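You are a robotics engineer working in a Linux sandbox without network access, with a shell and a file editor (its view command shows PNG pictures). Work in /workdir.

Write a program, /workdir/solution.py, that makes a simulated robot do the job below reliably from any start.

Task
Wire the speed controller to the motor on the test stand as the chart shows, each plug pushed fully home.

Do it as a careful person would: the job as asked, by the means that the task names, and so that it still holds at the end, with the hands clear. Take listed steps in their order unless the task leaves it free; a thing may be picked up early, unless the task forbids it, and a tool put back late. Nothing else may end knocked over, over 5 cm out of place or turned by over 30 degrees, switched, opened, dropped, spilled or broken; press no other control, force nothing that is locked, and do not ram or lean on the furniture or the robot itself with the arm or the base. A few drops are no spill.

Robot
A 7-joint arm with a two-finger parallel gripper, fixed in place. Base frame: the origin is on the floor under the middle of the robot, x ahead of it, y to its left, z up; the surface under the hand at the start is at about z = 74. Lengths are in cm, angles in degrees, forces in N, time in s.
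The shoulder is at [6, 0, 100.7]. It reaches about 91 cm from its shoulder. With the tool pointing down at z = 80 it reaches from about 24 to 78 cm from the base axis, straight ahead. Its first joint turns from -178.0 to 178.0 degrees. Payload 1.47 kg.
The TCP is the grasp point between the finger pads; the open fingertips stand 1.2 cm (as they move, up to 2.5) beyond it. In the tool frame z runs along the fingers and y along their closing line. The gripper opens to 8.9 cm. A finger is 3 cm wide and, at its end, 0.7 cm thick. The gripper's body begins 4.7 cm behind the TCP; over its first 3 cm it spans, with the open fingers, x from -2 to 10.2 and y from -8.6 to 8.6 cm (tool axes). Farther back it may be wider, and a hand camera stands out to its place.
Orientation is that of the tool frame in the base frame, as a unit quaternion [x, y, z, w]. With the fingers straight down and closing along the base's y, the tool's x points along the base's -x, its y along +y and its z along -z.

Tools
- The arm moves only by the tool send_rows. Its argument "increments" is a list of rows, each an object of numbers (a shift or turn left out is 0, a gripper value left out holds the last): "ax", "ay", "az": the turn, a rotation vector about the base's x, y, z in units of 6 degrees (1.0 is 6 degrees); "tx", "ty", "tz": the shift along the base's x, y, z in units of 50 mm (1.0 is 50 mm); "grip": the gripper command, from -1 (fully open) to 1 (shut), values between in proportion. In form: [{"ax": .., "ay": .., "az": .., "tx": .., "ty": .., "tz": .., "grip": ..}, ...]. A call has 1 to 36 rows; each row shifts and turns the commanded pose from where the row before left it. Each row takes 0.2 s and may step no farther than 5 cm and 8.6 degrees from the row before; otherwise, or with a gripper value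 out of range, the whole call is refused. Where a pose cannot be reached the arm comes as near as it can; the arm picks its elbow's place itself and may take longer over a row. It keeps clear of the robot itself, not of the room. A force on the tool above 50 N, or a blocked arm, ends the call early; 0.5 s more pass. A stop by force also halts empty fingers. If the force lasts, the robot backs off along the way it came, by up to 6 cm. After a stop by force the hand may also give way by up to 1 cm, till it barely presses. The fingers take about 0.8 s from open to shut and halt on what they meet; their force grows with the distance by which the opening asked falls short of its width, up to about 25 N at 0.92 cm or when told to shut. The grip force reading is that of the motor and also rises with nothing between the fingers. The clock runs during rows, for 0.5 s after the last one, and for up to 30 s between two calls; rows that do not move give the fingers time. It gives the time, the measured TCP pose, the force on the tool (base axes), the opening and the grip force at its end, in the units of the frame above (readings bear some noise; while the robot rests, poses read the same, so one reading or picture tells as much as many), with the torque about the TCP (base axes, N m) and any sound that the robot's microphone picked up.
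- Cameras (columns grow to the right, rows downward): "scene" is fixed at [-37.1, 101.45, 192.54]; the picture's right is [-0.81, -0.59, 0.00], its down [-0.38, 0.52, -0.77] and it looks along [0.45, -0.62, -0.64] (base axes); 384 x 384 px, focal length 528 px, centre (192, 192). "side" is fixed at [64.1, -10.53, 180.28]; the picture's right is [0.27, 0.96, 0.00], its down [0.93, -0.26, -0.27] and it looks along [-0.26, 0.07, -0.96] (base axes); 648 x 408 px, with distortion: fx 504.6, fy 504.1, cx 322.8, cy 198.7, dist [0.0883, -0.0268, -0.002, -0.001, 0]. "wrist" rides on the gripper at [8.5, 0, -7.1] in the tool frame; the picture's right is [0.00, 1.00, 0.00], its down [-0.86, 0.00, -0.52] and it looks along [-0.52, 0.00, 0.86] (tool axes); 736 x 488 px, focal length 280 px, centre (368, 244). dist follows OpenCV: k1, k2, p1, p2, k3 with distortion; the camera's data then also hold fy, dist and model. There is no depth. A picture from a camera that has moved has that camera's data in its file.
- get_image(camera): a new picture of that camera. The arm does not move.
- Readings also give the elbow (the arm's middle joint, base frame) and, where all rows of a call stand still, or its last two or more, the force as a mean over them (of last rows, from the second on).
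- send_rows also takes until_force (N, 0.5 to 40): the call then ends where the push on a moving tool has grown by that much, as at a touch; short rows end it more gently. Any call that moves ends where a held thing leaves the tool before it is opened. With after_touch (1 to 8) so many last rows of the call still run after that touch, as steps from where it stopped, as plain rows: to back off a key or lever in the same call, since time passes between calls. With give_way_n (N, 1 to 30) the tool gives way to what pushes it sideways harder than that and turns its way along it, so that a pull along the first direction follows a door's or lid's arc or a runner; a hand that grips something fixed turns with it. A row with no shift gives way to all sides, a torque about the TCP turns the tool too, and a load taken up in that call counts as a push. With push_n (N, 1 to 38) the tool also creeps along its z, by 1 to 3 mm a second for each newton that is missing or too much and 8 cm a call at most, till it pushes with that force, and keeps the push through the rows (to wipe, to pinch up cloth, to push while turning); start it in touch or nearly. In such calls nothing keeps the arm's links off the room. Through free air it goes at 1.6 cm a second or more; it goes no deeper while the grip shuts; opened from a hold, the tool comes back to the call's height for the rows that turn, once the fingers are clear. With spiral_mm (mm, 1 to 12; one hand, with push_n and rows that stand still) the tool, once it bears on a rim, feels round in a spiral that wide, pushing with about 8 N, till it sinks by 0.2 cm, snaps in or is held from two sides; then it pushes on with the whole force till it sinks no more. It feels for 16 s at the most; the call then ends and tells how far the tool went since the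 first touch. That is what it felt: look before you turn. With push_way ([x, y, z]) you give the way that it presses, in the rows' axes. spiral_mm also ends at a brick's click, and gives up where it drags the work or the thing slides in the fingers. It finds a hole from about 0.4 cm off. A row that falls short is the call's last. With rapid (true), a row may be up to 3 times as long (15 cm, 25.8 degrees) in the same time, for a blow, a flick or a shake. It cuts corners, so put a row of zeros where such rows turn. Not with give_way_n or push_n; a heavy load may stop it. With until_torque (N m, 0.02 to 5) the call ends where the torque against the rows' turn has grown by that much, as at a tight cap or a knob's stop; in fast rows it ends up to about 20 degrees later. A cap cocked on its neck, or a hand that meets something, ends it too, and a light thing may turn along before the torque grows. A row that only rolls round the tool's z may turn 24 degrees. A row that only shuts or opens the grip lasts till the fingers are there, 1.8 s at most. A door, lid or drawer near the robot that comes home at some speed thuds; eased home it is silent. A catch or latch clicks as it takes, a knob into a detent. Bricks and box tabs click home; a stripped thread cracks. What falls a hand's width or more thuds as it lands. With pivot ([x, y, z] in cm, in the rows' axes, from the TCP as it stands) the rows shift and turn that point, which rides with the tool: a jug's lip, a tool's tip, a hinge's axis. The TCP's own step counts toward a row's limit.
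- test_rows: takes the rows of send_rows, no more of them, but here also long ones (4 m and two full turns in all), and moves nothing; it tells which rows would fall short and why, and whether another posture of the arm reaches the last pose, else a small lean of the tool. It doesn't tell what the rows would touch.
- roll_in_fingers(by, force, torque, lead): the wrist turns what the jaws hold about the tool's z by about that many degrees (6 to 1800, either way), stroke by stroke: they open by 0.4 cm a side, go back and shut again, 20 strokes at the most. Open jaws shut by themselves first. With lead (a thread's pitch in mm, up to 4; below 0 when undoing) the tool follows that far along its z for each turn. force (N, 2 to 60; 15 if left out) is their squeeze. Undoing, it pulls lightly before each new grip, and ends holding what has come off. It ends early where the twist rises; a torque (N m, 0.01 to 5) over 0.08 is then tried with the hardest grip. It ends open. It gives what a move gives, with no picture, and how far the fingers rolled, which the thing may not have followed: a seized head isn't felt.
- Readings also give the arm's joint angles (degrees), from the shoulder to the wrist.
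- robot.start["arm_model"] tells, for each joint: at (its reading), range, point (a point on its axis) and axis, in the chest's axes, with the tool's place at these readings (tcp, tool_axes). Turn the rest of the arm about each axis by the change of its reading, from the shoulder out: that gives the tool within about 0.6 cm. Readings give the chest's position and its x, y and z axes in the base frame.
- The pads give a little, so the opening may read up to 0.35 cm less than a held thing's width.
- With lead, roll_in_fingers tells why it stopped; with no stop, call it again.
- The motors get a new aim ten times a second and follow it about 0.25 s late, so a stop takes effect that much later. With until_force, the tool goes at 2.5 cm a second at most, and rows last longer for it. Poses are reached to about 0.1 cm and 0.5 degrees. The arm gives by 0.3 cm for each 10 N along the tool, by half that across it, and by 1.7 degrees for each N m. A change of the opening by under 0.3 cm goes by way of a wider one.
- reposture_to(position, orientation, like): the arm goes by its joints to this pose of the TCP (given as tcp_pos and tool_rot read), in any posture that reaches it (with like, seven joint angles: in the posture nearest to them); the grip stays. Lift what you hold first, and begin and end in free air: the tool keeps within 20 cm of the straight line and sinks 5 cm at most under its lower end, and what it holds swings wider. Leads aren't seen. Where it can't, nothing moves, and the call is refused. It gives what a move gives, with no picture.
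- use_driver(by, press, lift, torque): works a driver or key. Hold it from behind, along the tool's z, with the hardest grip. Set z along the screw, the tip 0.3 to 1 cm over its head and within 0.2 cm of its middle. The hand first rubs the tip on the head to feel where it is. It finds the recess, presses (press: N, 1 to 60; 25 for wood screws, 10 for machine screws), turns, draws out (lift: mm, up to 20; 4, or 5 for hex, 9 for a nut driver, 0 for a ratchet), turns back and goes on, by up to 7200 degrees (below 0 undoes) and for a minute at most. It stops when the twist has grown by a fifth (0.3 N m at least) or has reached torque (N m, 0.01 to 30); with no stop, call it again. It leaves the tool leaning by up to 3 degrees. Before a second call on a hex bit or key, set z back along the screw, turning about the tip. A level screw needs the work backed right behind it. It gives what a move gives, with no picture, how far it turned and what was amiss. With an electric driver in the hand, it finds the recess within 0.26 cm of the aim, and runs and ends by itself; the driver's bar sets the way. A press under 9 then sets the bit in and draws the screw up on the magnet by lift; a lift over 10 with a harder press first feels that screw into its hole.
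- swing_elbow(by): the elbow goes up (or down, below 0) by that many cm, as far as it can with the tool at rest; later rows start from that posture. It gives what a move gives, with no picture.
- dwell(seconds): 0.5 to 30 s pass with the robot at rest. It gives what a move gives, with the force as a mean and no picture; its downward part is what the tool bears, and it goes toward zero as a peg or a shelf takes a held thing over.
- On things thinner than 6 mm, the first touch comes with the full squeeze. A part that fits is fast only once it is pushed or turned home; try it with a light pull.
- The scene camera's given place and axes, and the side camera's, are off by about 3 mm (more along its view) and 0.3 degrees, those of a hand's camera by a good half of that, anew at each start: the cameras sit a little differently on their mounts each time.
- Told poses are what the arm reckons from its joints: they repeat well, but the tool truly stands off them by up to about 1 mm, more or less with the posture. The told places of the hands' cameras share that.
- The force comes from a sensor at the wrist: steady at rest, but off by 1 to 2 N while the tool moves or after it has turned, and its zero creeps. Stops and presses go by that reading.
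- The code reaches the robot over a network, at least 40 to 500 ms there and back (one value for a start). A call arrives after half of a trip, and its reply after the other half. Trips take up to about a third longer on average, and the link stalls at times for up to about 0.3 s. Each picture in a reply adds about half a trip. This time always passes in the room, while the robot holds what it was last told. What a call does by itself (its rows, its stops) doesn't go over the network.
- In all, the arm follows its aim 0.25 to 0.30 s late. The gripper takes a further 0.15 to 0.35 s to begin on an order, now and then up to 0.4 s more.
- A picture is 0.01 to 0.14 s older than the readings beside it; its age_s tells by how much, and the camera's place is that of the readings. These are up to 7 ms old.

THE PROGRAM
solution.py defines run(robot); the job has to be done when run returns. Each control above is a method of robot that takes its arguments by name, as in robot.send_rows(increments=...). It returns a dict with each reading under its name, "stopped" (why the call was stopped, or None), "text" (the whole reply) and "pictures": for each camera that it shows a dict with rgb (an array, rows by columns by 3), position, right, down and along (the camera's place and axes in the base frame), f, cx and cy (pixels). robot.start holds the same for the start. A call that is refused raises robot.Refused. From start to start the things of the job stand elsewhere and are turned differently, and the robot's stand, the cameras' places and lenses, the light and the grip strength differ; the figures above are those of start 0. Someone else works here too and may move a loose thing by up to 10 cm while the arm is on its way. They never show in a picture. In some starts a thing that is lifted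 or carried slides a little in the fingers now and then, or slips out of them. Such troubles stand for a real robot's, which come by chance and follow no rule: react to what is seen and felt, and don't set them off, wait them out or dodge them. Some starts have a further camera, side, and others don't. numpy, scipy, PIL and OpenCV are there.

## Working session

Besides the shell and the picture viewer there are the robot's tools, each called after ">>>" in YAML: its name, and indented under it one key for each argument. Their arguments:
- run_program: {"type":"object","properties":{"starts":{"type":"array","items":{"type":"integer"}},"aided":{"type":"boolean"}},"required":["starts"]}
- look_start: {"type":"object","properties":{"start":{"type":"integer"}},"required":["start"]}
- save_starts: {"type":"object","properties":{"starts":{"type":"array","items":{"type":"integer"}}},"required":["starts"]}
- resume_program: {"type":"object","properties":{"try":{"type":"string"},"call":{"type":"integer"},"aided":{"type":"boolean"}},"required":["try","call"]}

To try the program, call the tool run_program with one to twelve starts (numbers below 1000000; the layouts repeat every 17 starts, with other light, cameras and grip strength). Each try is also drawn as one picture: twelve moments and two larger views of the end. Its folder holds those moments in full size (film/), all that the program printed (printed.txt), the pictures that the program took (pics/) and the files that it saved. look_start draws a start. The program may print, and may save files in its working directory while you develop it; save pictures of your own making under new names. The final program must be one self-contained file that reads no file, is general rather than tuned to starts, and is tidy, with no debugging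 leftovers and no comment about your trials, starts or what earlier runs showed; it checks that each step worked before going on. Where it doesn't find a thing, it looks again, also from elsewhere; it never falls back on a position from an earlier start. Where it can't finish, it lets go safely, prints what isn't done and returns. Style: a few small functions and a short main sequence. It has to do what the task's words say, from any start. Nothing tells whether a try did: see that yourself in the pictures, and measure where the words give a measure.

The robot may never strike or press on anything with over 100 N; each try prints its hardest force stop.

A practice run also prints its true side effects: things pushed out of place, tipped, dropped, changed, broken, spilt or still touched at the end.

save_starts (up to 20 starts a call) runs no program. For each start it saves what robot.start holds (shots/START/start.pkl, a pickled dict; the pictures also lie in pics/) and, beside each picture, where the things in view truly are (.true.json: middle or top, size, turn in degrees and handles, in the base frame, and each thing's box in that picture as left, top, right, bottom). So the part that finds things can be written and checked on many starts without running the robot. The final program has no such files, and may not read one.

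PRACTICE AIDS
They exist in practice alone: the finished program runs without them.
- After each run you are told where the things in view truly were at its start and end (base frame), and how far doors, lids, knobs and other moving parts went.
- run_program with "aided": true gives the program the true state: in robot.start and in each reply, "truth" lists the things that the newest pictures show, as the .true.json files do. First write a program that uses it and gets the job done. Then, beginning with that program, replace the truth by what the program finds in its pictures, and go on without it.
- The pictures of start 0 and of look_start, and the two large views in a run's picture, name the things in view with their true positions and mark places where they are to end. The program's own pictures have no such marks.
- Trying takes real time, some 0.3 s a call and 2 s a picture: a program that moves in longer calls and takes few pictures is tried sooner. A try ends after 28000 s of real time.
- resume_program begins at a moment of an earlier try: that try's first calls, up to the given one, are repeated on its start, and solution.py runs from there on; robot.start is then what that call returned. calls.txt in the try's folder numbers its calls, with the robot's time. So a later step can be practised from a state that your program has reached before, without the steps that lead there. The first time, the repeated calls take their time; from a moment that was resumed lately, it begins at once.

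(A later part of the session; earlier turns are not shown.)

```bash
cd /workdir && wc -l src/*.py && cat src/a_head.py && cat src/b_view.py
```

```text
  176 src/a_head.py
  359 src/b_view.py
  181 src/c_arm.py
  717 src/d_plan.py
 1433 total
"""Wire the speed controller to the motor as the chart shows.

The plugs lie flat and the sockets face up, so each plug is gripped with the hand leaning
along it, tipped upright and pushed home. A plug that cannot be gripped that way where it
lies is taken to a free spot and gripped anew there. Lengths are in cm, angles in degrees, forces in N.
"""
from collections import Counter
from contextlib import suppress
from dataclasses import dataclass, replace
from itertools import product

import cv2
import numpy as np
from scipy import ndimage
from scipy.optimize import least_squares
from scipy.spatial.transform import Rotation

UP = np.array([0.0, 0.0, 1.0])
TABLE = 74.0

# Leads
HUES = {"blue": (220, 18), "yellow": (48, 12), "orange": (22, 10)}
BODY, PIN = 2.4, 1.0
BULLET_SECTION, SENSOR_SECTION = (1.1, 1.1), (1.7, 1.0)
SLACK_SPAN = (15.0, 19.5)
SEATING_FORCE, FLUSH = 21, 0.13

# Test stand; the sockets are listed from the motor's end to the controller's
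LABELS = {"motor": ("C", "B", "A", "sensor"), "controller": ("sensor", "C", "B", "A")}
SOCKET_PITCH, BLOCK_HEIGHT = 3.3, 3.0
PLATES = ((-5.5, 11.8), (-20.2, 20.2), (0.0, 0.8))
BLOCKS = ((-3.1, 1.5), (-17.5, 17.5), (0.0, BLOCK_HEIGHT))
ROW = ((-0.9, 0.9), (-16.2, 16.2), (BLOCK_HEIGHT, 7.0))
MACHINES = ((3.4, 11.0), (-17.5, 17.5), (0.0, 6.5))
FIXED_WIRES = ((1.5, 4.0), (-16.0, 16.0), (0.0, 2.5))
SEATED_PLUG = ((-0.75, 0.75), (-0.9, 0.9), (0.0, 3.5))
CHART_BOARD = ((0.0, 20.0), (-21.0, 21.0), (-20.0, 20.0))

# The free strip of table before the stand; heights at which the hand clears all leads and a lead hangs free
LANE, CRUISE, HOIST = -14.0, 28.0, 33.0

# Hand, in tool axes
FINGER_END, FINGER_HALF, FULL_OPENING = 2.5, 1.5, 8.9
CAMERA_AT, CAMERA_ALONG = np.array([8.5, 0.0, -7.0]), np.array([-0.52, 0.0, 0.855])
SHOULDER, WRIST_BEHIND, WRIST_OFFSET = np.array([6.0, 0.0, 100.7]), 24.7, 7.6

# Grips: leans with which a plug can be stood upright, and leans that only serve to move it
PLUGGING_LEANS, MOVING_LEANS = (55, 48), (0, 20, -20, 40, -40)
HOVER, SKIM = 0.45, 0.15

ROUNDS, TRIES_PER_LEAD = 3, 10


class Setback(Exception):
    """A step did not work out and may be tried afresh."""


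# ---------------------------------------------------------------- geometry

def turned(yaw, pitch=0.0, roll=0.0):
    return Rotation.from_euler("ZYX", [yaw, pitch, roll], degrees=True).as_matrix()


def bearing(vector):
    return float(np.degrees(np.arctan2(vector[1], vector[0])))


def nearest_turn(angle, to=0.0):
    return to + (angle - to + 180) % 360 - 180


def apart(a, b):
    return float(np.linalg.norm(np.subtract(a, b)))


def lattice(xs, ys, zs):
    return np.array(list(product(xs, ys, zs)), float)


def sheet(origin, axes, xs, ys, step):
    """A grid of points in a frame's xy plane; rows run along x and columns along y."""
    x, y = np.meshgrid(np.arange(xs[0], xs[1] + step / 2, step),
                       np.arange(ys[0], ys[1] + step / 2, step), indexing="ij")
    return origin + x[..., None] * axes[:, 0] + y[..., None] * axes[:, 1]


def ramp(value, low, high):
    return np.clip((value - low) / (high - low), 0, 1)


def largest_patch(mask):
    labels, count = ndimage.label(mask)
    return labels == 1 + np.bincount(labels.ravel())[1:].argmax() if count else mask


@dataclass
class Pose:
    """A tool pose with a level closing line.

    heading points to the camera's side and counts on past 180 as the wrist winds up;
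    tilt leans the fingers from straight down toward that side.
    """
    at: np.ndarray
    heading: float
    tilt: float

    @property
    def axes(self):
        return turned(self.heading, -self.tilt, 180)

    @property
    def stretch(self):
        """How far the wrist joint is from the shoulder; the arm spans 14 to 65."""
        *across, along = (SHOULDER - self.at) @ self.axes
        return np.hypot(np.hypot(*across) - WRIST_OFFSET, along + WRIST_BEHIND)

    def shifted(self, by):
        return replace(self, at=self.at + by)


def pose_with(tool_point, place, heading, tilt):
    """The pose that brings a point riding with the tool to a place."""
    pose = Pose(place, heading, tilt)
    return pose.shifted(-pose.axes @ tool_point)


def viewpoint(target, distance, heading, tilt):
    return pose_with(CAMERA_AT + distance * CAMERA_ALONG, target, heading, tilt)


@dataclass
class Plug:
    """A plug's body: x runs toward the pin and y across its width."""
    colour: str
    at: np.ndarray
    yaw: float
    pitch: float = 0.0
    roll: float = 0.0
    match: float = 0.0

    @property
    def axes(self):
        return turned(self.yaw, self.pitch, self.roll)

    @property
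    def section(self):
        return SENSOR_SECTION if self.colour == "black" else BULLET_SECTION

    @property
    def on_edge(self):
        return abs(np.sin(np.radians(self.roll))) > 0.7

    @property
    def width(self):
        return self.section[int(self.on_edge)]

    @property
    def height(self):
        return self.section[1 - self.on_edge]

    @property
    def tip(self):
        return self.ahead(BODY / 2 + PIN)

    def ahead(self, by):
        return self.at + by * self.axes[:, 0]

    def flat_on(self, z):
        return replace(self, at=np.r_[self.at[:2], z + self.height / 2], pitch=0.0)

    def resting_on(self, z):
        """The plug taken as lying flat, unless its lead plainly tips or lifts it."""
        level = abs(self.pitch) < (14 if self.colour == "black" else 7)
        return self.flat_on(z) if level and self.at[2] < z + self.height / 2 + 0.7 else self


# ---------------------------------------------------------------- pictures

def light_in(rgb):
    """A picture's tint, from the hand's white body at its lower edge, times its brightness."""
    white = np.median(np.array_split(rgb[-14:], 3, axis=1)[1], axis=(0, 1)) + 1
    return white / white[1] * (np.median(rgb[..., 1]) + 1) / 105


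class View:
    """A picture of the hand camera; mount corrects the camera's told place and axes, and light its colours."""

    def __init__(self, picture, tcp, tool_axes, opening, mount, light):
        self.picture = picture
        self.rgb = cv2.GaussianBlur((picture["rgb"] / light).astype(np.float32), (0, 0), 0.6)
        self.hue, self.saturation, self.value = cv2.split(cv2.cvtColor(self.rgb, cv2.COLOR_RGB2HSV))
        self.centre = np.array([picture["cx"], picture["cy"]]) - 0.5
        self.remount(mount)
        self.clear = self.past_hand(tcp, tool_axes, opening / 2)
        self.masks = {}

    def remount(self, mount):
        told = np.column_stack([self.picture[name] for name in ("right", "down", "along")])
        self.at = self.picture["position"] + told @ mount[:3]
        self.axes = told @ turned(*mount[3:6])

    def pixels(self, points):
        local = (points - self.at) @ self.axes
        return self.centre + self.picture["f"] * local[..., :2] / np.maximum(local[..., 2:], 0.1)

    def on_level(self, pixels, z):
        slopes = (pixels - self.centre) / self.picture["f"]
        rays = slopes @ self.axes[:, :2].T + self.axes[:, 2]
        return self.at + rays * ((z - self.at[2]) / np.minimum(rays[..., 2], -1e-3))[..., None]

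    def sample(self, image, points):
        where = self.pixels(points).astype(np.float32)
        return cv2.remap(image.astype(np.float32), where, None, cv2.INTER_LINEAR)

    def beside(self, bodies):
        """0 where convex bodies, given by their corners, show, and 1 elsewhere."""
        image = np.ones(self.value.shape, np.float32)
        for corners in bodies:
            cv2.fillConvexPoly(image, cv2.convexHull(self.pixels(corners).round().astype(np.int32)), 0)
        return image

    def past_hand(self, tcp, tool_axes, gap):
        """1 where the room shows, 0 where the hand hides it."""
        end = FINGER_END - (2 * gap / FULL_OPENING) ** 2
        pad = lattice((-1.6, 1.65), (gap - 0.08, gap + 0.8), (-1.5, end + 0.1))
        rib = lattice((-1.0, 1.0), (gap, gap + 1.45), (-1.5, end - 0.4))
        link = np.r_[lattice((-1.5, 1.7), (gap, gap + 2.0), (-1.2, -4.5)),
                     lattice((-1.5, 1.2), (gap + 6.0,), (-3.0, -4.5))]
        clear = self.beside(tcp + (part * [1, side, 1]) @ tool_axes.T
                            for part in (pad, rib, link) for side in (-1, 1))
        clear[int(0.88 * len(clear)):] = 0
        return clear

    def mask(self, colour):
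        """How much of each pixel has a lead's colour."""
        if colour not in self.masks:
            self.masks[colour] = self.clear * (self.dark() if colour == "black" else self.tinted(colour))
        return self.masks[colour]

    def dark(self):
        """Black plastic is much darker than its surroundings or, where it shines, greyer."""
        light = self.value / (ndimage.grey_closing(cv2.blur(self.value, (5, 5)), size=71) + 1)
        coolness = np.clip(128 + 150 * np.log(self.rgb + 4) @ [-0.5, -0.5, 1], 0, 255)
        cooler = coolness - ndimage.grey_opening(cv2.medianBlur(coolness.round().astype(np.uint8), 71), size=101)
        matt = ramp(light, 0.42, 0.22) * ramp(self.saturation * light, 0.2, 0.13)
        shiny = ramp(light, 1.05, 0.9) * ramp(cooler, 6, 15)
        plates = ramp(cv2.blur(self.saturation * (abs(self.hue - 70) > 50), (3, 3)), 0.17, 0.27)
        plates = np.maximum(plates, cv2.dilate(ndimage.grey_opening(plates, size=5), np.ones((5, 5))))
        return np.maximum(matt, shiny) * (1 - plates)

    def strength(self, colour):
        hue, spread = HUES[colour]
        return self.saturation * (abs(self.hue - hue) < spread) * (self.value > 25)

    def tinted(self, colour):
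        strength = self.strength(colour)
        near_core = cv2.dilate((strength > 0.56).astype(np.uint8), np.ones((5, 5)))
        return near_core * (ramp(strength, 0.15, 0.68) if colour == "blue" else ramp(strength, 0.4, 0.78))

    def wire(self, colour, stand):
        """1 where a lead shows on the table, however thin and pale."""
        shows = self.strength(colour) > 0.3 if colour == "blue" else self.mask(colour) > 0.5
        if colour == "black":
            shows &= ~ndimage.binary_dilation(sum(self.wire(other, stand) for other in HUES), iterations=5)
        return shows * self.clear * self.beside(stand.corners(box) for box in (PLATES, ROW, MACHINES))

    def bare(self, stand):
        """True where a pixel looks like most of the table in front of the stand."""
        table_points = sheet(stand.at, stand.axes, (-20, -5), (-45, 45), 0.5)
        smooth = np.log(cv2.blur(self.rgb, (3, 3)) + 2)
        tint = smooth - smooth.mean(axis=2, keepdims=True)
        shown = self.sample(self.clear, table_points) > 0.9
        usual = np.median(self.sample(tint, table_points)[shown], axis=0)
        return (np.linalg.norm(tint - usual, axis=2) < 0.11) & (self.mask("black") < 0.4) & (self.clear > 0)


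# ---------------------------------------------------------------- the stand and the chart

class Stand:
    """The two socket blocks. The frame sits on the table midway along the row of sockets,
    with x toward the motor and the controller behind them and y toward the controller."""

    def __init__(self, blocks, top):
        self.blocks, self.top = np.reshape(blocks, (2, 3)), top
        self.table = top - BLOCK_HEIGHT
        self.yaw = bearing(self.blocks[1] - self.blocks[0]) - 90
        self.at, self.axes = np.r_[self.blocks[:, :2].mean(axis=0), self.table], turned(self.yaw)
        self.sockets = {(unit, label): np.array([x, y, top]) + (k - 1.5) * SOCKET_PITCH * turned(yaw)[:, 1]
                        for unit, (x, y, yaw) in zip(LABELS, self.blocks)
                        for k, label in enumerate(LABELS[unit])}

    def place(self, x, y, z=0.0):
        return self.at + self.axes @ [x, y, z]

    def local(self, points):
        return (points - self.at) @ self.axes

    def corners(self, box):
        return self.at + lattice(*box) @ self.axes.T


def spot_stand(view, table):
    """The stand's rough place, from its red and blue plates and the blocks on them."""
    points = sheet(table * UP, np.eye(3), (20, 85), (-65, 65), 0.2)
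    hue, saturation, _ = cv2.split(cv2.cvtColor(view.sample(view.rgb * view.clear[..., None], points),
                                                cv2.COLOR_RGB2HSV))
    plates = []
    for plate_hue in (2, 210):
        mask = (abs(nearest_turn(hue - plate_hue)) < 13) & (saturation > 0.28) & (saturation < 0.68)
        mask = ndimage.binary_opening(mask, np.ones((4, 4)))
        mask &= largest_patch(ndimage.binary_dilation(mask, iterations=12))
        if mask.sum() < 800:
            return None
        plates.append(np.array(cv2.minAreaRect(points[mask][:, :2].astype(np.float32))[0]))
    yaw = bearing(plates[1] - plates[0]) - 90
    blocks = [spot_block(view, np.r_[plate, table + BLOCK_HEIGHT], yaw) for plate in plates]
    if min(score for score, _ in blocks) < 0.5:
        return None
    motor, controller = (middle for _, middle in blocks)
    yaw = bearing(controller - motor) - 90
    return Stand([[*motor[:2], yaw], [*controller[:2], yaw]], table + BLOCK_HEIGHT)


def spot_block(view, near, yaw):
    """Match a block's light top with its four dark sockets; gives the score and the row's middle."""
    x, y, _ = sheet(0, np.eye(3), (-1.4, 2.4), (-7.6, 7.6), 0.1).transpose(2, 0, 1)
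    holes = np.hypot(x, y % SOCKET_PITCH - SOCKET_PITCH / 2) < 0.35
    pattern = ((x < 1.55) & (abs(y) < 6.95) & ~holes).astype(np.float32)
    found = []
    for angle in yaw + np.arange(-12, 13, 1.5):
        points = sheet(near, turned(angle), (-12, 6), (-13, 13), 0.1)
        edges = [cv2.GaussianBlur(image, (0, 0), 1.5) - cv2.GaussianBlur(image, (0, 0), 6)
                 for image in (view.sample(view.rgb.min(axis=2), points), pattern)]
        _, score, _, (column, row) = cv2.minMaxLoc(cv2.matchTemplate(*edges, cv2.TM_CCOEFF_NORMED))
        found.append((score, points[row + 14, column + 76]))
    return max(found, key=lambda entry: entry[0])


def hole_middle(view, near, axes):
    """The middle of the empty socket close to a place, or None if it is not in plain view."""
    for _ in range(3):
        points = sheet(near, axes, (-1.1, 1.1), (-0.8, 0.8), 0.025)
        light = view.sample(view.rgb.min(axis=2), points)
        high, low = np.percentile(light, [60, 1])
        if view.sample(view.clear, points).min() < 1 or low > 0.75 * high - 1:
            return None
        weight = ramp((high - light) / (high - low), 0.3, 0.7)
        near = np.tensordot(weight, points, 2) / weight.sum()
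    return near if weight.sum() - weight[2:-2, 2:-2].sum() < 0.5 else None


def calibrate(views, stand):
    """Fit the blocks and the camera's mount together to the sockets seen from several sides."""
    sightings = []
    for view, (name, place) in product(views, stand.sockets.items()):
        middle = hole_middle(view, place, stand.axes)
        if middle is not None:
            sightings.append((view, name, view.pixels(middle)))
    if any(sum(name[0] == unit for _, name, _ in sightings) < 6 for unit in LABELS):
        raise Setback("too few sockets are in view")

    def misfit(values):
        sockets = Stand(values[6:12], values[12]).sockets
        for view, arm_error in zip(views, values[13:].reshape(-1, 3)):
            view.remount(values)
            view.at += arm_error
        errors = [view.pixels(sockets[name]) - pixel for view, name, pixel in sightings]
        return np.r_[np.ravel(errors), 3 * values[:6], 8 * values[13:]]

    start = np.r_[np.zeros(6), stand.blocks.ravel(), stand.top, np.zeros(3 * len(views))]
    fit = least_squares(misfit, start, loss="soft_l1", f_scale=0.5)
    if np.median(abs(fit.fun)) > 0.6:
        raise Setback("the sockets do not fit the stand")
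    return Stand(fit.x[6:12], fit.x[12]), fit.x[:6]


def chart_line(view, colour, stand):
    """The picture points where a coloured line of the chart ends, the motor's end first."""
    mask = view.mask(colour) > 0.4
    labels, count = ndimage.label(ndimage.binary_dilation(mask, iterations=5))
    lines = []
    for label in range(1, count + 1):
        pixels = np.argwhere(mask & (labels == label))[:, ::-1]
        x, y, _ = stand.local(view.on_level(pixels, stand.table)).T
        if len(pixels) > 100 and x.min() > 13:
            thickness, length = np.sqrt(np.linalg.eigvalsh(np.cov(pixels.T)))
            if length > 8 * thickness:
                lines.append(pixels[np.argsort(y)])
    if not lines:
        raise Setback(f"the chart's {colour} line is not in view")
    tenths = np.array_split(max(lines, key=len), 10)
    return np.array([tenths[0].mean(axis=0), tenths[-1].mean(axis=0)])


def triangulate(views, pixels, near):
    fit = least_squares(lambda point: np.ravel([view.pixels(point) for view in views]) - np.ravel(pixels), near)
    if abs(fit.fun).max() > 4:
        raise Setback("the pictures of the chart disagree")
    return fit.x


class Chart:
    """Which sockets each lead joins, and where the chart's board stands."""

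    def __init__(self, views, stand):
        lines = np.array([[chart_line(view, colour, stand) for view in views] for colour in HUES])
        ends = np.array([[triangulate(views, line[:, end], stand.place(25, 0, 10)) for end in (0, 1)]
                         for line in lines])
        downward = np.argsort(-ends[..., 2], axis=0)
        steps = np.diff(np.take_along_axis(ends, downward[..., None], axis=0), axis=0).reshape(-1, 3)
        if np.ptp(steps, axis=0).max() > 1.5 or steps[:, 2].max() > -1.5:
            raise Setback("the chart's lines do not end in even rows")
        self.wiring = {"black": {unit: "sensor" for unit in LABELS}}
        for colour, row in zip(HUES, np.argsort(downward, axis=0)):
            self.wiring[colour] = {unit: "ABC"[k] for unit, k in zip(LABELS, row)}
        self.at = ends.mean(axis=(0, 1))
        yaw = bearing((ends[:, 1] - ends[:, 0]).sum(axis=0)) - 90
        back, _, up = ((ends.reshape(-1, 3) - self.at) @ turned(yaw)).T
        self.axes = turned(yaw, np.degrees(np.arctan(back @ up / (up @ up))))


# ---------------------------------------------------------------- plugs

def plug_pattern(section, yaw, step):
    """Weights that sum to 1 over a plug's body and lead when nothing lies round them."""
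    x, y, _ = sheet(0, turned(-yaw), (-3, 3), (-3, 3), step).transpose(2, 0, 1)
    half = section[0] / 2
    body = (abs(x) < BODY / 2) & (abs(y) < half)
    lead = (x < -BODY / 2 - 0.3) & (x > -BODY / 2 - 1.5) & (abs(y) < 0.2)
    flanks = (abs(x) < BODY / 2) & (abs(abs(y) - half - 0.7) < 0.2)
    ends = (abs(abs(x) - BODY / 2 - 0.8) < 0.3) & (abs(abs(y) - half) < 0.15)
    parts = ((1.1, body & (abs(y) > 0.25)), (-0.4, body), (0.3, lead), (-0.5, lead[::-1, ::-1]),
             (-0.6, flanks), (-0.6, ends))
    return sum(weight * part / part.sum() for weight, part in parts).astype(np.float32)


def spot_plugs(view, colour, stand):
    """Likely loose plugs of a colour; match is high for a clear one amid bare table."""
    step, yaws = 0.125, np.arange(0, 360, 15)
    points = sheet(stand.place(0, 0, 0.55), stand.axes, (-21.5, 16), (-58, 58), step)
    off_stand = view.beside(stand.corners(box) for box in (ROW, FIXED_WIRES, MACHINES))
    mask = view.sample(view.mask(colour) * off_stand, points)
    section = Plug(colour, stand.at, 0).section
    scores = np.array([cv2.filter2D(mask, -1, plug_pattern(section, yaw, step)) for yaw in yaws])
    best = scores.max(axis=0)
    amid_table = ramp(cv2.blur(view.sample(view.bare(stand), points), (49, 49)), -0.5, 0.5)
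    amid_table *= ramp(cv2.blur(view.sample(view.beside([stand.corners(PLATES)]), points), (17, 17)), -1.1, 0.4)
    peaks = np.argwhere((best > 0.3) & (best == ndimage.maximum_filter(best, 15)))
    plugs = []
    for i, j in sorted(map(tuple, peaks), key=lambda peak: -best[peak] * amid_table[peak])[:5]:
        guess = Plug(colour, points[i, j], stand.yaw + yaws[scores[:, i, j].argmax()])
        plug = fit_either_way([view], guess, (1, 1, 0, 20, 0, 0))
        if all(apart(plug.at, other.at) > 0.8 for other in plugs):
            plugs.append(replace(plug, match=plug.match * amid_table[i, j]))
    return sorted(plugs, key=lambda plug: -plug.match)


def cover(outline, pixels, blur=1.3):
    """How far each pixel lies within the convex hull of some picture points."""
    hull = outline[cv2.convexHull(outline.astype(np.float32), returnPoints=False)[:, 0]]
    normals = (np.roll(hull, -1, axis=0) - hull) @ [[0, -1], [1, 0]]
    normals /= np.linalg.norm(normals, axis=1, keepdims=True) + 1e-9
    outside = (normals @ pixels.T - (normals * hull).sum(axis=1, keepdims=True)).max(axis=0)
    return 0.5 - 0.5 * np.tanh(outside / blur)


def silhouette(plug, view, pixels, seen):
    """The plug as its colour's mask would show it; the metal pin may count in or not."""
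    def ring(x, radius):
        return [[x, radius * np.cos(a), radius * np.sin(a)] for a in np.arange(8) * np.pi / 4]

    axes, (y, z) = plug.axes, np.array(plug.section) / 2
    body = np.r_[lattice((-BODY / 2, BODY / 2), (0.1 - y, y - 0.1), (-z, z)),
                 lattice((-BODY / 2, BODY / 2), (-y, y), (0.1 - z, z - 0.1))]
    sleeve = np.array(ring(-BODY / 2 + 0.2, 0.42) + ring(-BODY / 2 - 1.9, 0.2))
    pin = lattice((BODY / 2, BODY / 2 + PIN), (0.3 - y, y - 0.3), (-0.23, 0.23))
    body, sleeve, pin = (cover(view.pixels(plug.at + part @ axes.T), pixels) for part in (body, sleeve, pin))
    pin_in_front = ramp((view.at - plug.ahead(BODY / 2)) @ axes[:, 0], -1, 1)
    plastic = np.maximum(body, sleeve) * (1 - pin * pin_in_front)
    metal = np.minimum(pin, 1 - plastic)
    return plastic + metal * np.clip(metal @ (seen - plastic) / (metal @ metal + 1), 0, plug.colour == "black")


def fit_plug(views, guess, slack):
    """Fit a plug's outline to pictures. slack gives the expected error of the guess along the
    plug, across it and off its top, and in yaw, pitch and roll; 0 keeps that part fixed."""
    slack, frame = np.array(slack, float), turned(guess.yaw, guess.pitch)
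    windows = []
    for view in views:
        radius = 2.8 * view.picture["f"] / ((guess.at - view.at) @ view.axes[:, 2])
        offsets = lattice(*[np.linspace(-1, 1, 71)] * 2, [0])[:, :2]
        pixels = view.pixels(guess.at) + radius * offsets[np.hypot(*offsets.T) < 1]
        seen, clear = (ndimage.map_coordinates(image, pixels.T[::-1], order=1)
                       for image in (view.mask(guess.colour), view.clear))
        windows.append((view, pixels[clear > 0.99], seen[clear > 0.99]))

    def varied(values):
        change = np.zeros(6)
        change[slack > 0] = values * slack[slack > 0]
        return Plug(guess.colour, guess.at + frame @ change[:3], *(change[3:] + (guess.yaw, guess.pitch, guess.roll)))

    def misfit(values):
        plug = varied(values)
        return np.concatenate([silhouette(plug, view, pixels, seen) - seen for view, pixels, seen in windows] + [values])

    plug = varied(least_squares(misfit, np.zeros(np.count_nonzero(slack)), ftol=1e-4, max_nfev=30).x)
    overlaps = []
    for view, pixels, seen in windows:
        drawn = silhouette(plug, view, pixels, seen)
        overlaps.append(np.minimum(drawn, seen).sum() / max(np.maximum(drawn, seen).sum(), 250))
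    return replace(plug, match=min(overlaps))


def fit_either_way(views, guess, slack):
    rolls = (0, 60, 120) if guess.colour == "black" else (0,)
    fits = [fit_plug(views, replace(guess, yaw=guess.yaw + turn, roll=roll), slack)
            for turn, roll in product((0, 180), rolls)]
    return max(fits, key=lambda plug: plug.match)


def slide_of(plug, view):
    """How far a held plug's body reaches past where it is expected to end, or None if that is unclear."""
    step, half, axes = 0.025, plug.width * (0.35 if plug.colour == "black" else 0.55), turned(plug.yaw, plug.pitch)
    points = sheet(plug.ahead(BODY / 2) + plug.height / 2 * axes[:, 2], axes, (-4.5, 3.0), (-half, half), step)
    red, green, blue = view.sample(view.rgb, points).transpose(2, 0, 1)
    if plug.colour == "black":
        profile = -np.log(green.mean(axis=1) + 30)
    else:
        profile = (np.log((red + 8) / (blue + 8)) * (-1 if plug.colour == "blue" else 1)).max(axis=1)
    drops = np.correlate(profile, np.r_[np.full(40, 1 / 40), np.full(20, -1 / 20)])
    slides = np.arange(len(drops)) * step - 3.5
    best = np.argmax(drops * np.interp(slides, (-3.5, 0, 2.5), (0.5, 1, 0.2)))
    return slides[best] if drops[best] > 0.2 else None
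```

```bash
cd /workdir && cat src/c_arm.py && cat dev/build.sh dev/wrap.py dev/ed.py
```

```text
# ---------------------------------------------------------------- the arm

def easy_pose(at, heading, tilt=0):
    """A pose near the given one that neither folds, stretches nor winds up the arm."""
    facing, radius = bearing(at), np.clip(np.hypot(*at[:2]), 31 - tilt / 4, 56 - tilt / 4)
    return Pose(turned(facing) @ [radius, 0, at[2]], np.clip(heading, facing - 155, facing + 155), tilt)


def over(pose, z, tilt=0):
    return easy_pose(np.r_[pose.at[:2], z], pose.heading, tilt)


def steps(start, goals, shift, turn):
    """Poses on the way through the goals, each within a shift and a turn of the one before."""
    poses = []
    for goal in goals:
        way, swing, tip = goal.at - start.at, goal.heading - start.heading, goal.tilt - start.tilt
        count = int(max(np.linalg.norm(way) / shift, np.hypot(swing, tip) / turn)) + 1
        poses += [Pose(start.at + part * way, start.heading + part * swing, start.tilt + part * tip)
                  for part in np.arange(1, count + 1) / count]
        start = goal
    return poses


class Arm:
    def __init__(self, robot):
        self.robot, self.reading = robot, robot.start
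        self.mount, self.lights, self.sounds = np.zeros(6), [], set()

    @property
    def axes(self):
        return Rotation.from_quat(self.reading["tool_rot"]).as_matrix()

    @property
    def pose(self):
        at, axes = np.array(self.reading["tcp_pos"], float), self.axes
        heading = nearest_turn(bearing(axes[:, 1]) + 90, bearing(at) - self.reading["joint angles"][-1])
        return Pose(at, heading, np.degrees(np.arctan2(axes[2, 0], -axes[2, 2])))

    @property
    def opening(self):
        return self.reading["width"]

    @property
    def is_contorted(self):
        """Whether the elbow has swung far to one side or the wrist is bent backward."""
        joints = self.reading["joint angles"]
        return abs(joints[2]) > 35 or joints[5] < -10

    @property
    def is_folded(self):
        """Whether the elbow is bent too far for the arm to hold a push steadily."""
        return self.reading["joint angles"][3] > 168

    def place_of(self, tool_point):
        return self.pose.at + self.axes @ tool_point

    def call(self, control, **arguments):
        try:
            self.reading = getattr(self.robot, control)(**arguments)
        except self.robot.Refused as refusal:
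            raise Setback(f"the robot refused a move ({refusal})") from refusal
        return self.listen(self.reading)

    def listen(self, reply):
        self.sounds |= {sound for sound in ("snap", "pop") if sound in reply["text"].partition("heard")[2]}
        return reply

    def heard(self, sound):
        """Whether a sound has come since this was last asked."""
        came = sound in self.sounds
        self.sounds.discard(sound)
        return came

    def rows(self, goals, shift, turn):
        rows, at, axes = [], self.pose.at, self.axes
        for pose in steps(self.pose, goals, shift, turn):
            step = np.r_[(pose.at - at) / 5, Rotation.from_matrix(pose.axes @ axes.T).as_rotvec(degrees=True) / 6]
            rows.append(dict(zip(("tx", "ty", "tz", "ax", "ay", "az"), step.tolist())))
            at, axes = pose.at, pose.axes
        return rows

    def can_reach(self, *goals):
        try:
            return "every row is in reach" in self.robot.test_rows(increments=self.rows(goals, 15, 35))["text"]
        except self.robot.Refused:
            return False

    def first_way(self, ways):
        """The first of several ways that the arm can follow to its end."""
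        for way in ways:
            if self.can_reach(*way):
                return way
        raise Setback("the arm has no way there")

    def is_at(self, goal):
        here = self.pose
        return apart(here.at, goal.at) < 1 and np.hypot(here.heading - goal.heading, here.tilt - goal.tilt) < 5

    def move(self, *goals, pace=3.5, **limits):
        poses = steps(self.pose, goals, pace, 7)
        for first in range(0, len(poses), 32):
            part = poses[first:first + 32]
            if self.call("send_rows", increments=self.rows(part, 4.9, 8.4), **limits)["stopped"]:
                raise Setback(self.reading["stopped"])
            if not self.is_at(part[-1]):
                raise Setback("the arm fell short")

    def settle(self, *goals, **manner):
        """Move, then take out what the arm is left off the last goal."""
        self.move(*goals, **manner)
        self.call("dwell", seconds=0.5)
        self.move(goals[-1])

    def edge(self, *goals):
        """Move in small steps close to the table."""
        self.move(*goals, pace=0.15, until_force=15)

    def feel(self, way, force, pace=0.12):
        """Shift the tool until it meets a force; True if it did."""
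        count = min(int(np.linalg.norm(way) / pace) + 1, 36)
        row = dict(zip(("tx", "ty", "tz"), (way / count / 5).tolist()))
        return bool(self.call("send_rows", increments=[row] * count, until_force=force)["stopped"])

    def straighten(self, goal):
        """Go to a pose by the joints, with the elbow as nearly upright as it can be."""
        facing = bearing(goal.at)
        self.call("reposture_to", position=goal.at.tolist(),
                  orientation=Rotation.from_matrix(goal.axes).as_quat().tolist(),
                  like=[facing, -20, 0, 120, 0, 70, float(np.clip(facing - goal.heading, -160, 160))])

    def unfold(self):
        """Straighten the arm where its joints have most room."""
        facing = bearing(self.pose.at)
        for step in (self.move, self.straighten):
            with suppress(Setback):
                step(Pose(turned(facing) @ [45, 0, TABLE + HOIST], facing, 0))

    def fly(self, goal):
        """Rise, and cross over to a pose high above the table."""
        here = self.pose
        if here.at[2] < goal.at[2] - 4:
            tops = over(here, goal.at[2]), here.shifted((goal.at - here.at) * UP), over(here, goal.at[2], -30)
            with suppress(Setback):
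                self.move(*self.first_way([here.shifted(4 * UP), top] for top in tops), pace=4.5)
        for _ in range(2):
            with suppress(Setback):
                self.move(goal, pace=4.5)
            with suppress(Setback):
                if self.is_contorted or not self.is_at(goal):
                    self.straighten(goal)
                if self.is_at(goal):
                    return
            self.unfold()
        self.move(goal, pace=4.5)

    def grip(self, opening):
        if opening < FULL_OPENING or self.opening < FULL_OPENING - 0.2:
            self.call("send_rows", increments=[{"grip": 1 - 2 * opening / FULL_OPENING}, {}])

    def shut_turned(self, turn, pivot):
        """Turn about a point by a rotation vector, shut the fingers, and turn back."""
        for sense in (1, -1):
            row = dict(zip(("ax", "ay", "az"), (sense * turn / 8 / 6).tolist()))
            self.call("send_rows", increments=[row] * 8, pivot=(pivot - self.pose.at).tolist())
            self.grip(0)

    def look(self):
        self.call("dwell", seconds=0.5)
        picture = self.listen(self.robot.get_image(camera="wrist"))["pictures"]["wrist"]
        self.lights.append(light_in(picture["rgb"]))
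        return View(picture, self.pose.at, self.axes, self.opening, self.mount, np.mean(self.lights, axis=0))

    def look_from(self, poses):
        views = []
        for pose in poses:
            self.move(pose)
            views.append(self.look())
        return views


#!/bin/bash
cd /workdir
if [ "$1" = final ]; then cat src/*.py | grep -v '^ *note(' > solution.py; else cat src/*.py dev/wrap.py > solution.py; fi
python3 -c "import solution" && wc -l solution.py


# ======== development wrapper
import pickle as _pk, traceback as _tb
np.set_printoptions(precision=2, suppress=True, linewidth=250, legacy="1.25")
_S = dict(n=0, pic=0, t=0, last=None, sb=[])
import re as _re
def note(*a):
    s = " ".join(str(x) for x in a).replace("array", "").replace("\n", " ")
    s = _re.sub(r"(\d\.\d\d)\d+", r"\1", s)
    if s.startswith("SETBACK"): _S["sb"].append(f"c{_S['n']} " + s[8:70])
    with open("log.txt", "a") as f: f.write(f"[c{_S['n']} p{_S['pic']-1} t{_S['t']:.0f}] {s}\n")
_rng = np.random.default_rng()
def pick(options):
    o = options[_rng.integers(len(options))]; note("pick", o); return o
def peek(camera="scene"): _S["spy"].get_image(camera=camera); note("peek")
_init = Setback.__init__
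def _noted(s, *a): Exception.__init__(s, *a); note("raised", str(a[0])[:110])
Setback.__init__ = _noted
class _Spy:
    def __init__(s, r): s._r = r; s.start = r.start; s.Refused = r.Refused; _S["last"] = r.start; _S["spy"] = s
    def __getattr__(s, name):
        def f(**k):
            try: out = getattr(s._r, name)(**k)
            except s._r.Refused as e:
                open("moves.txt", "a").write(f"c{_S['n']} {name} REFUSED {e}\n"); raise
            _S["n"] += 1
            if name == "get_image":
                P = dict(out["pictures"][k["camera"]]); l = _S["last"]
                P.update(tcp=np.array(l["tcp_pos"]), R=Rotation.from_quat(l["tool_rot"]).as_matrix(), width=l["width"], truth=out.get("truth"), q=l["joint angles"], call=_S["n"])
                P["png"] = cv2.imencode(".png", P.pop("rgb"))[1]
                _pk.dump(P, open(f"p{_S['pic']:03d}.pkl", "wb")); _S["pic"] += 1
                near = [(t["centre"], t["yaw"], t["tilt"]) for t in out.get("truth") or [] if "plug" in t["name"] and apart(t["centre"][:2], l["tcp_pos"][:2]) < 7]
                open("moves.txt", "a").write(f"c{_S['n']} pic {_S['pic']-1} {near}\n")
            elif name == "test_rows":
                open("moves.txt", "a").write(f"c{_S['n']} test {out['text'][:200]!r}\n")
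            else:
                _S["last"] = out; _S["t"] = out["time"]
                heard = _re.findall("heard.*", out["text"])
                kk = {a: b for a, b in k.items() if a not in ("increments", "position", "orientation", "like")}
                open("moves.txt", "a").write(f"c{_S['n']} {name} {len(k.get('increments', []))} {kk} t{out['time']} {out['tcp_pos']} F{out['ft_force']} w{out['width']} q{[round(x) for x in out['joint angles']]} {heard or ''} {out['stopped'] or ''}\n")
                if heard and "snap" not in heard[0]: note("HEARD", heard)
            return out
        return f
_run = run
def run(robot):
    try: _run(_Spy(robot))
    except Exception: note(_tb.format_exc()); print(_tb.format_exc()[-600:])
    print("pics", _S["pic"], "setbacks", len(_S["sb"]))
def sub(f,a,b):
    s=open(f).read(); assert s.count(a)==1,(f,a,s.count(a)); open(f,'w').write(s.replace(a,b))
A,B,C,D,W='src/a_head.py','src/b_view.py','src/c_arm.py','src/d_plan.py','dev/wrap.py'
```

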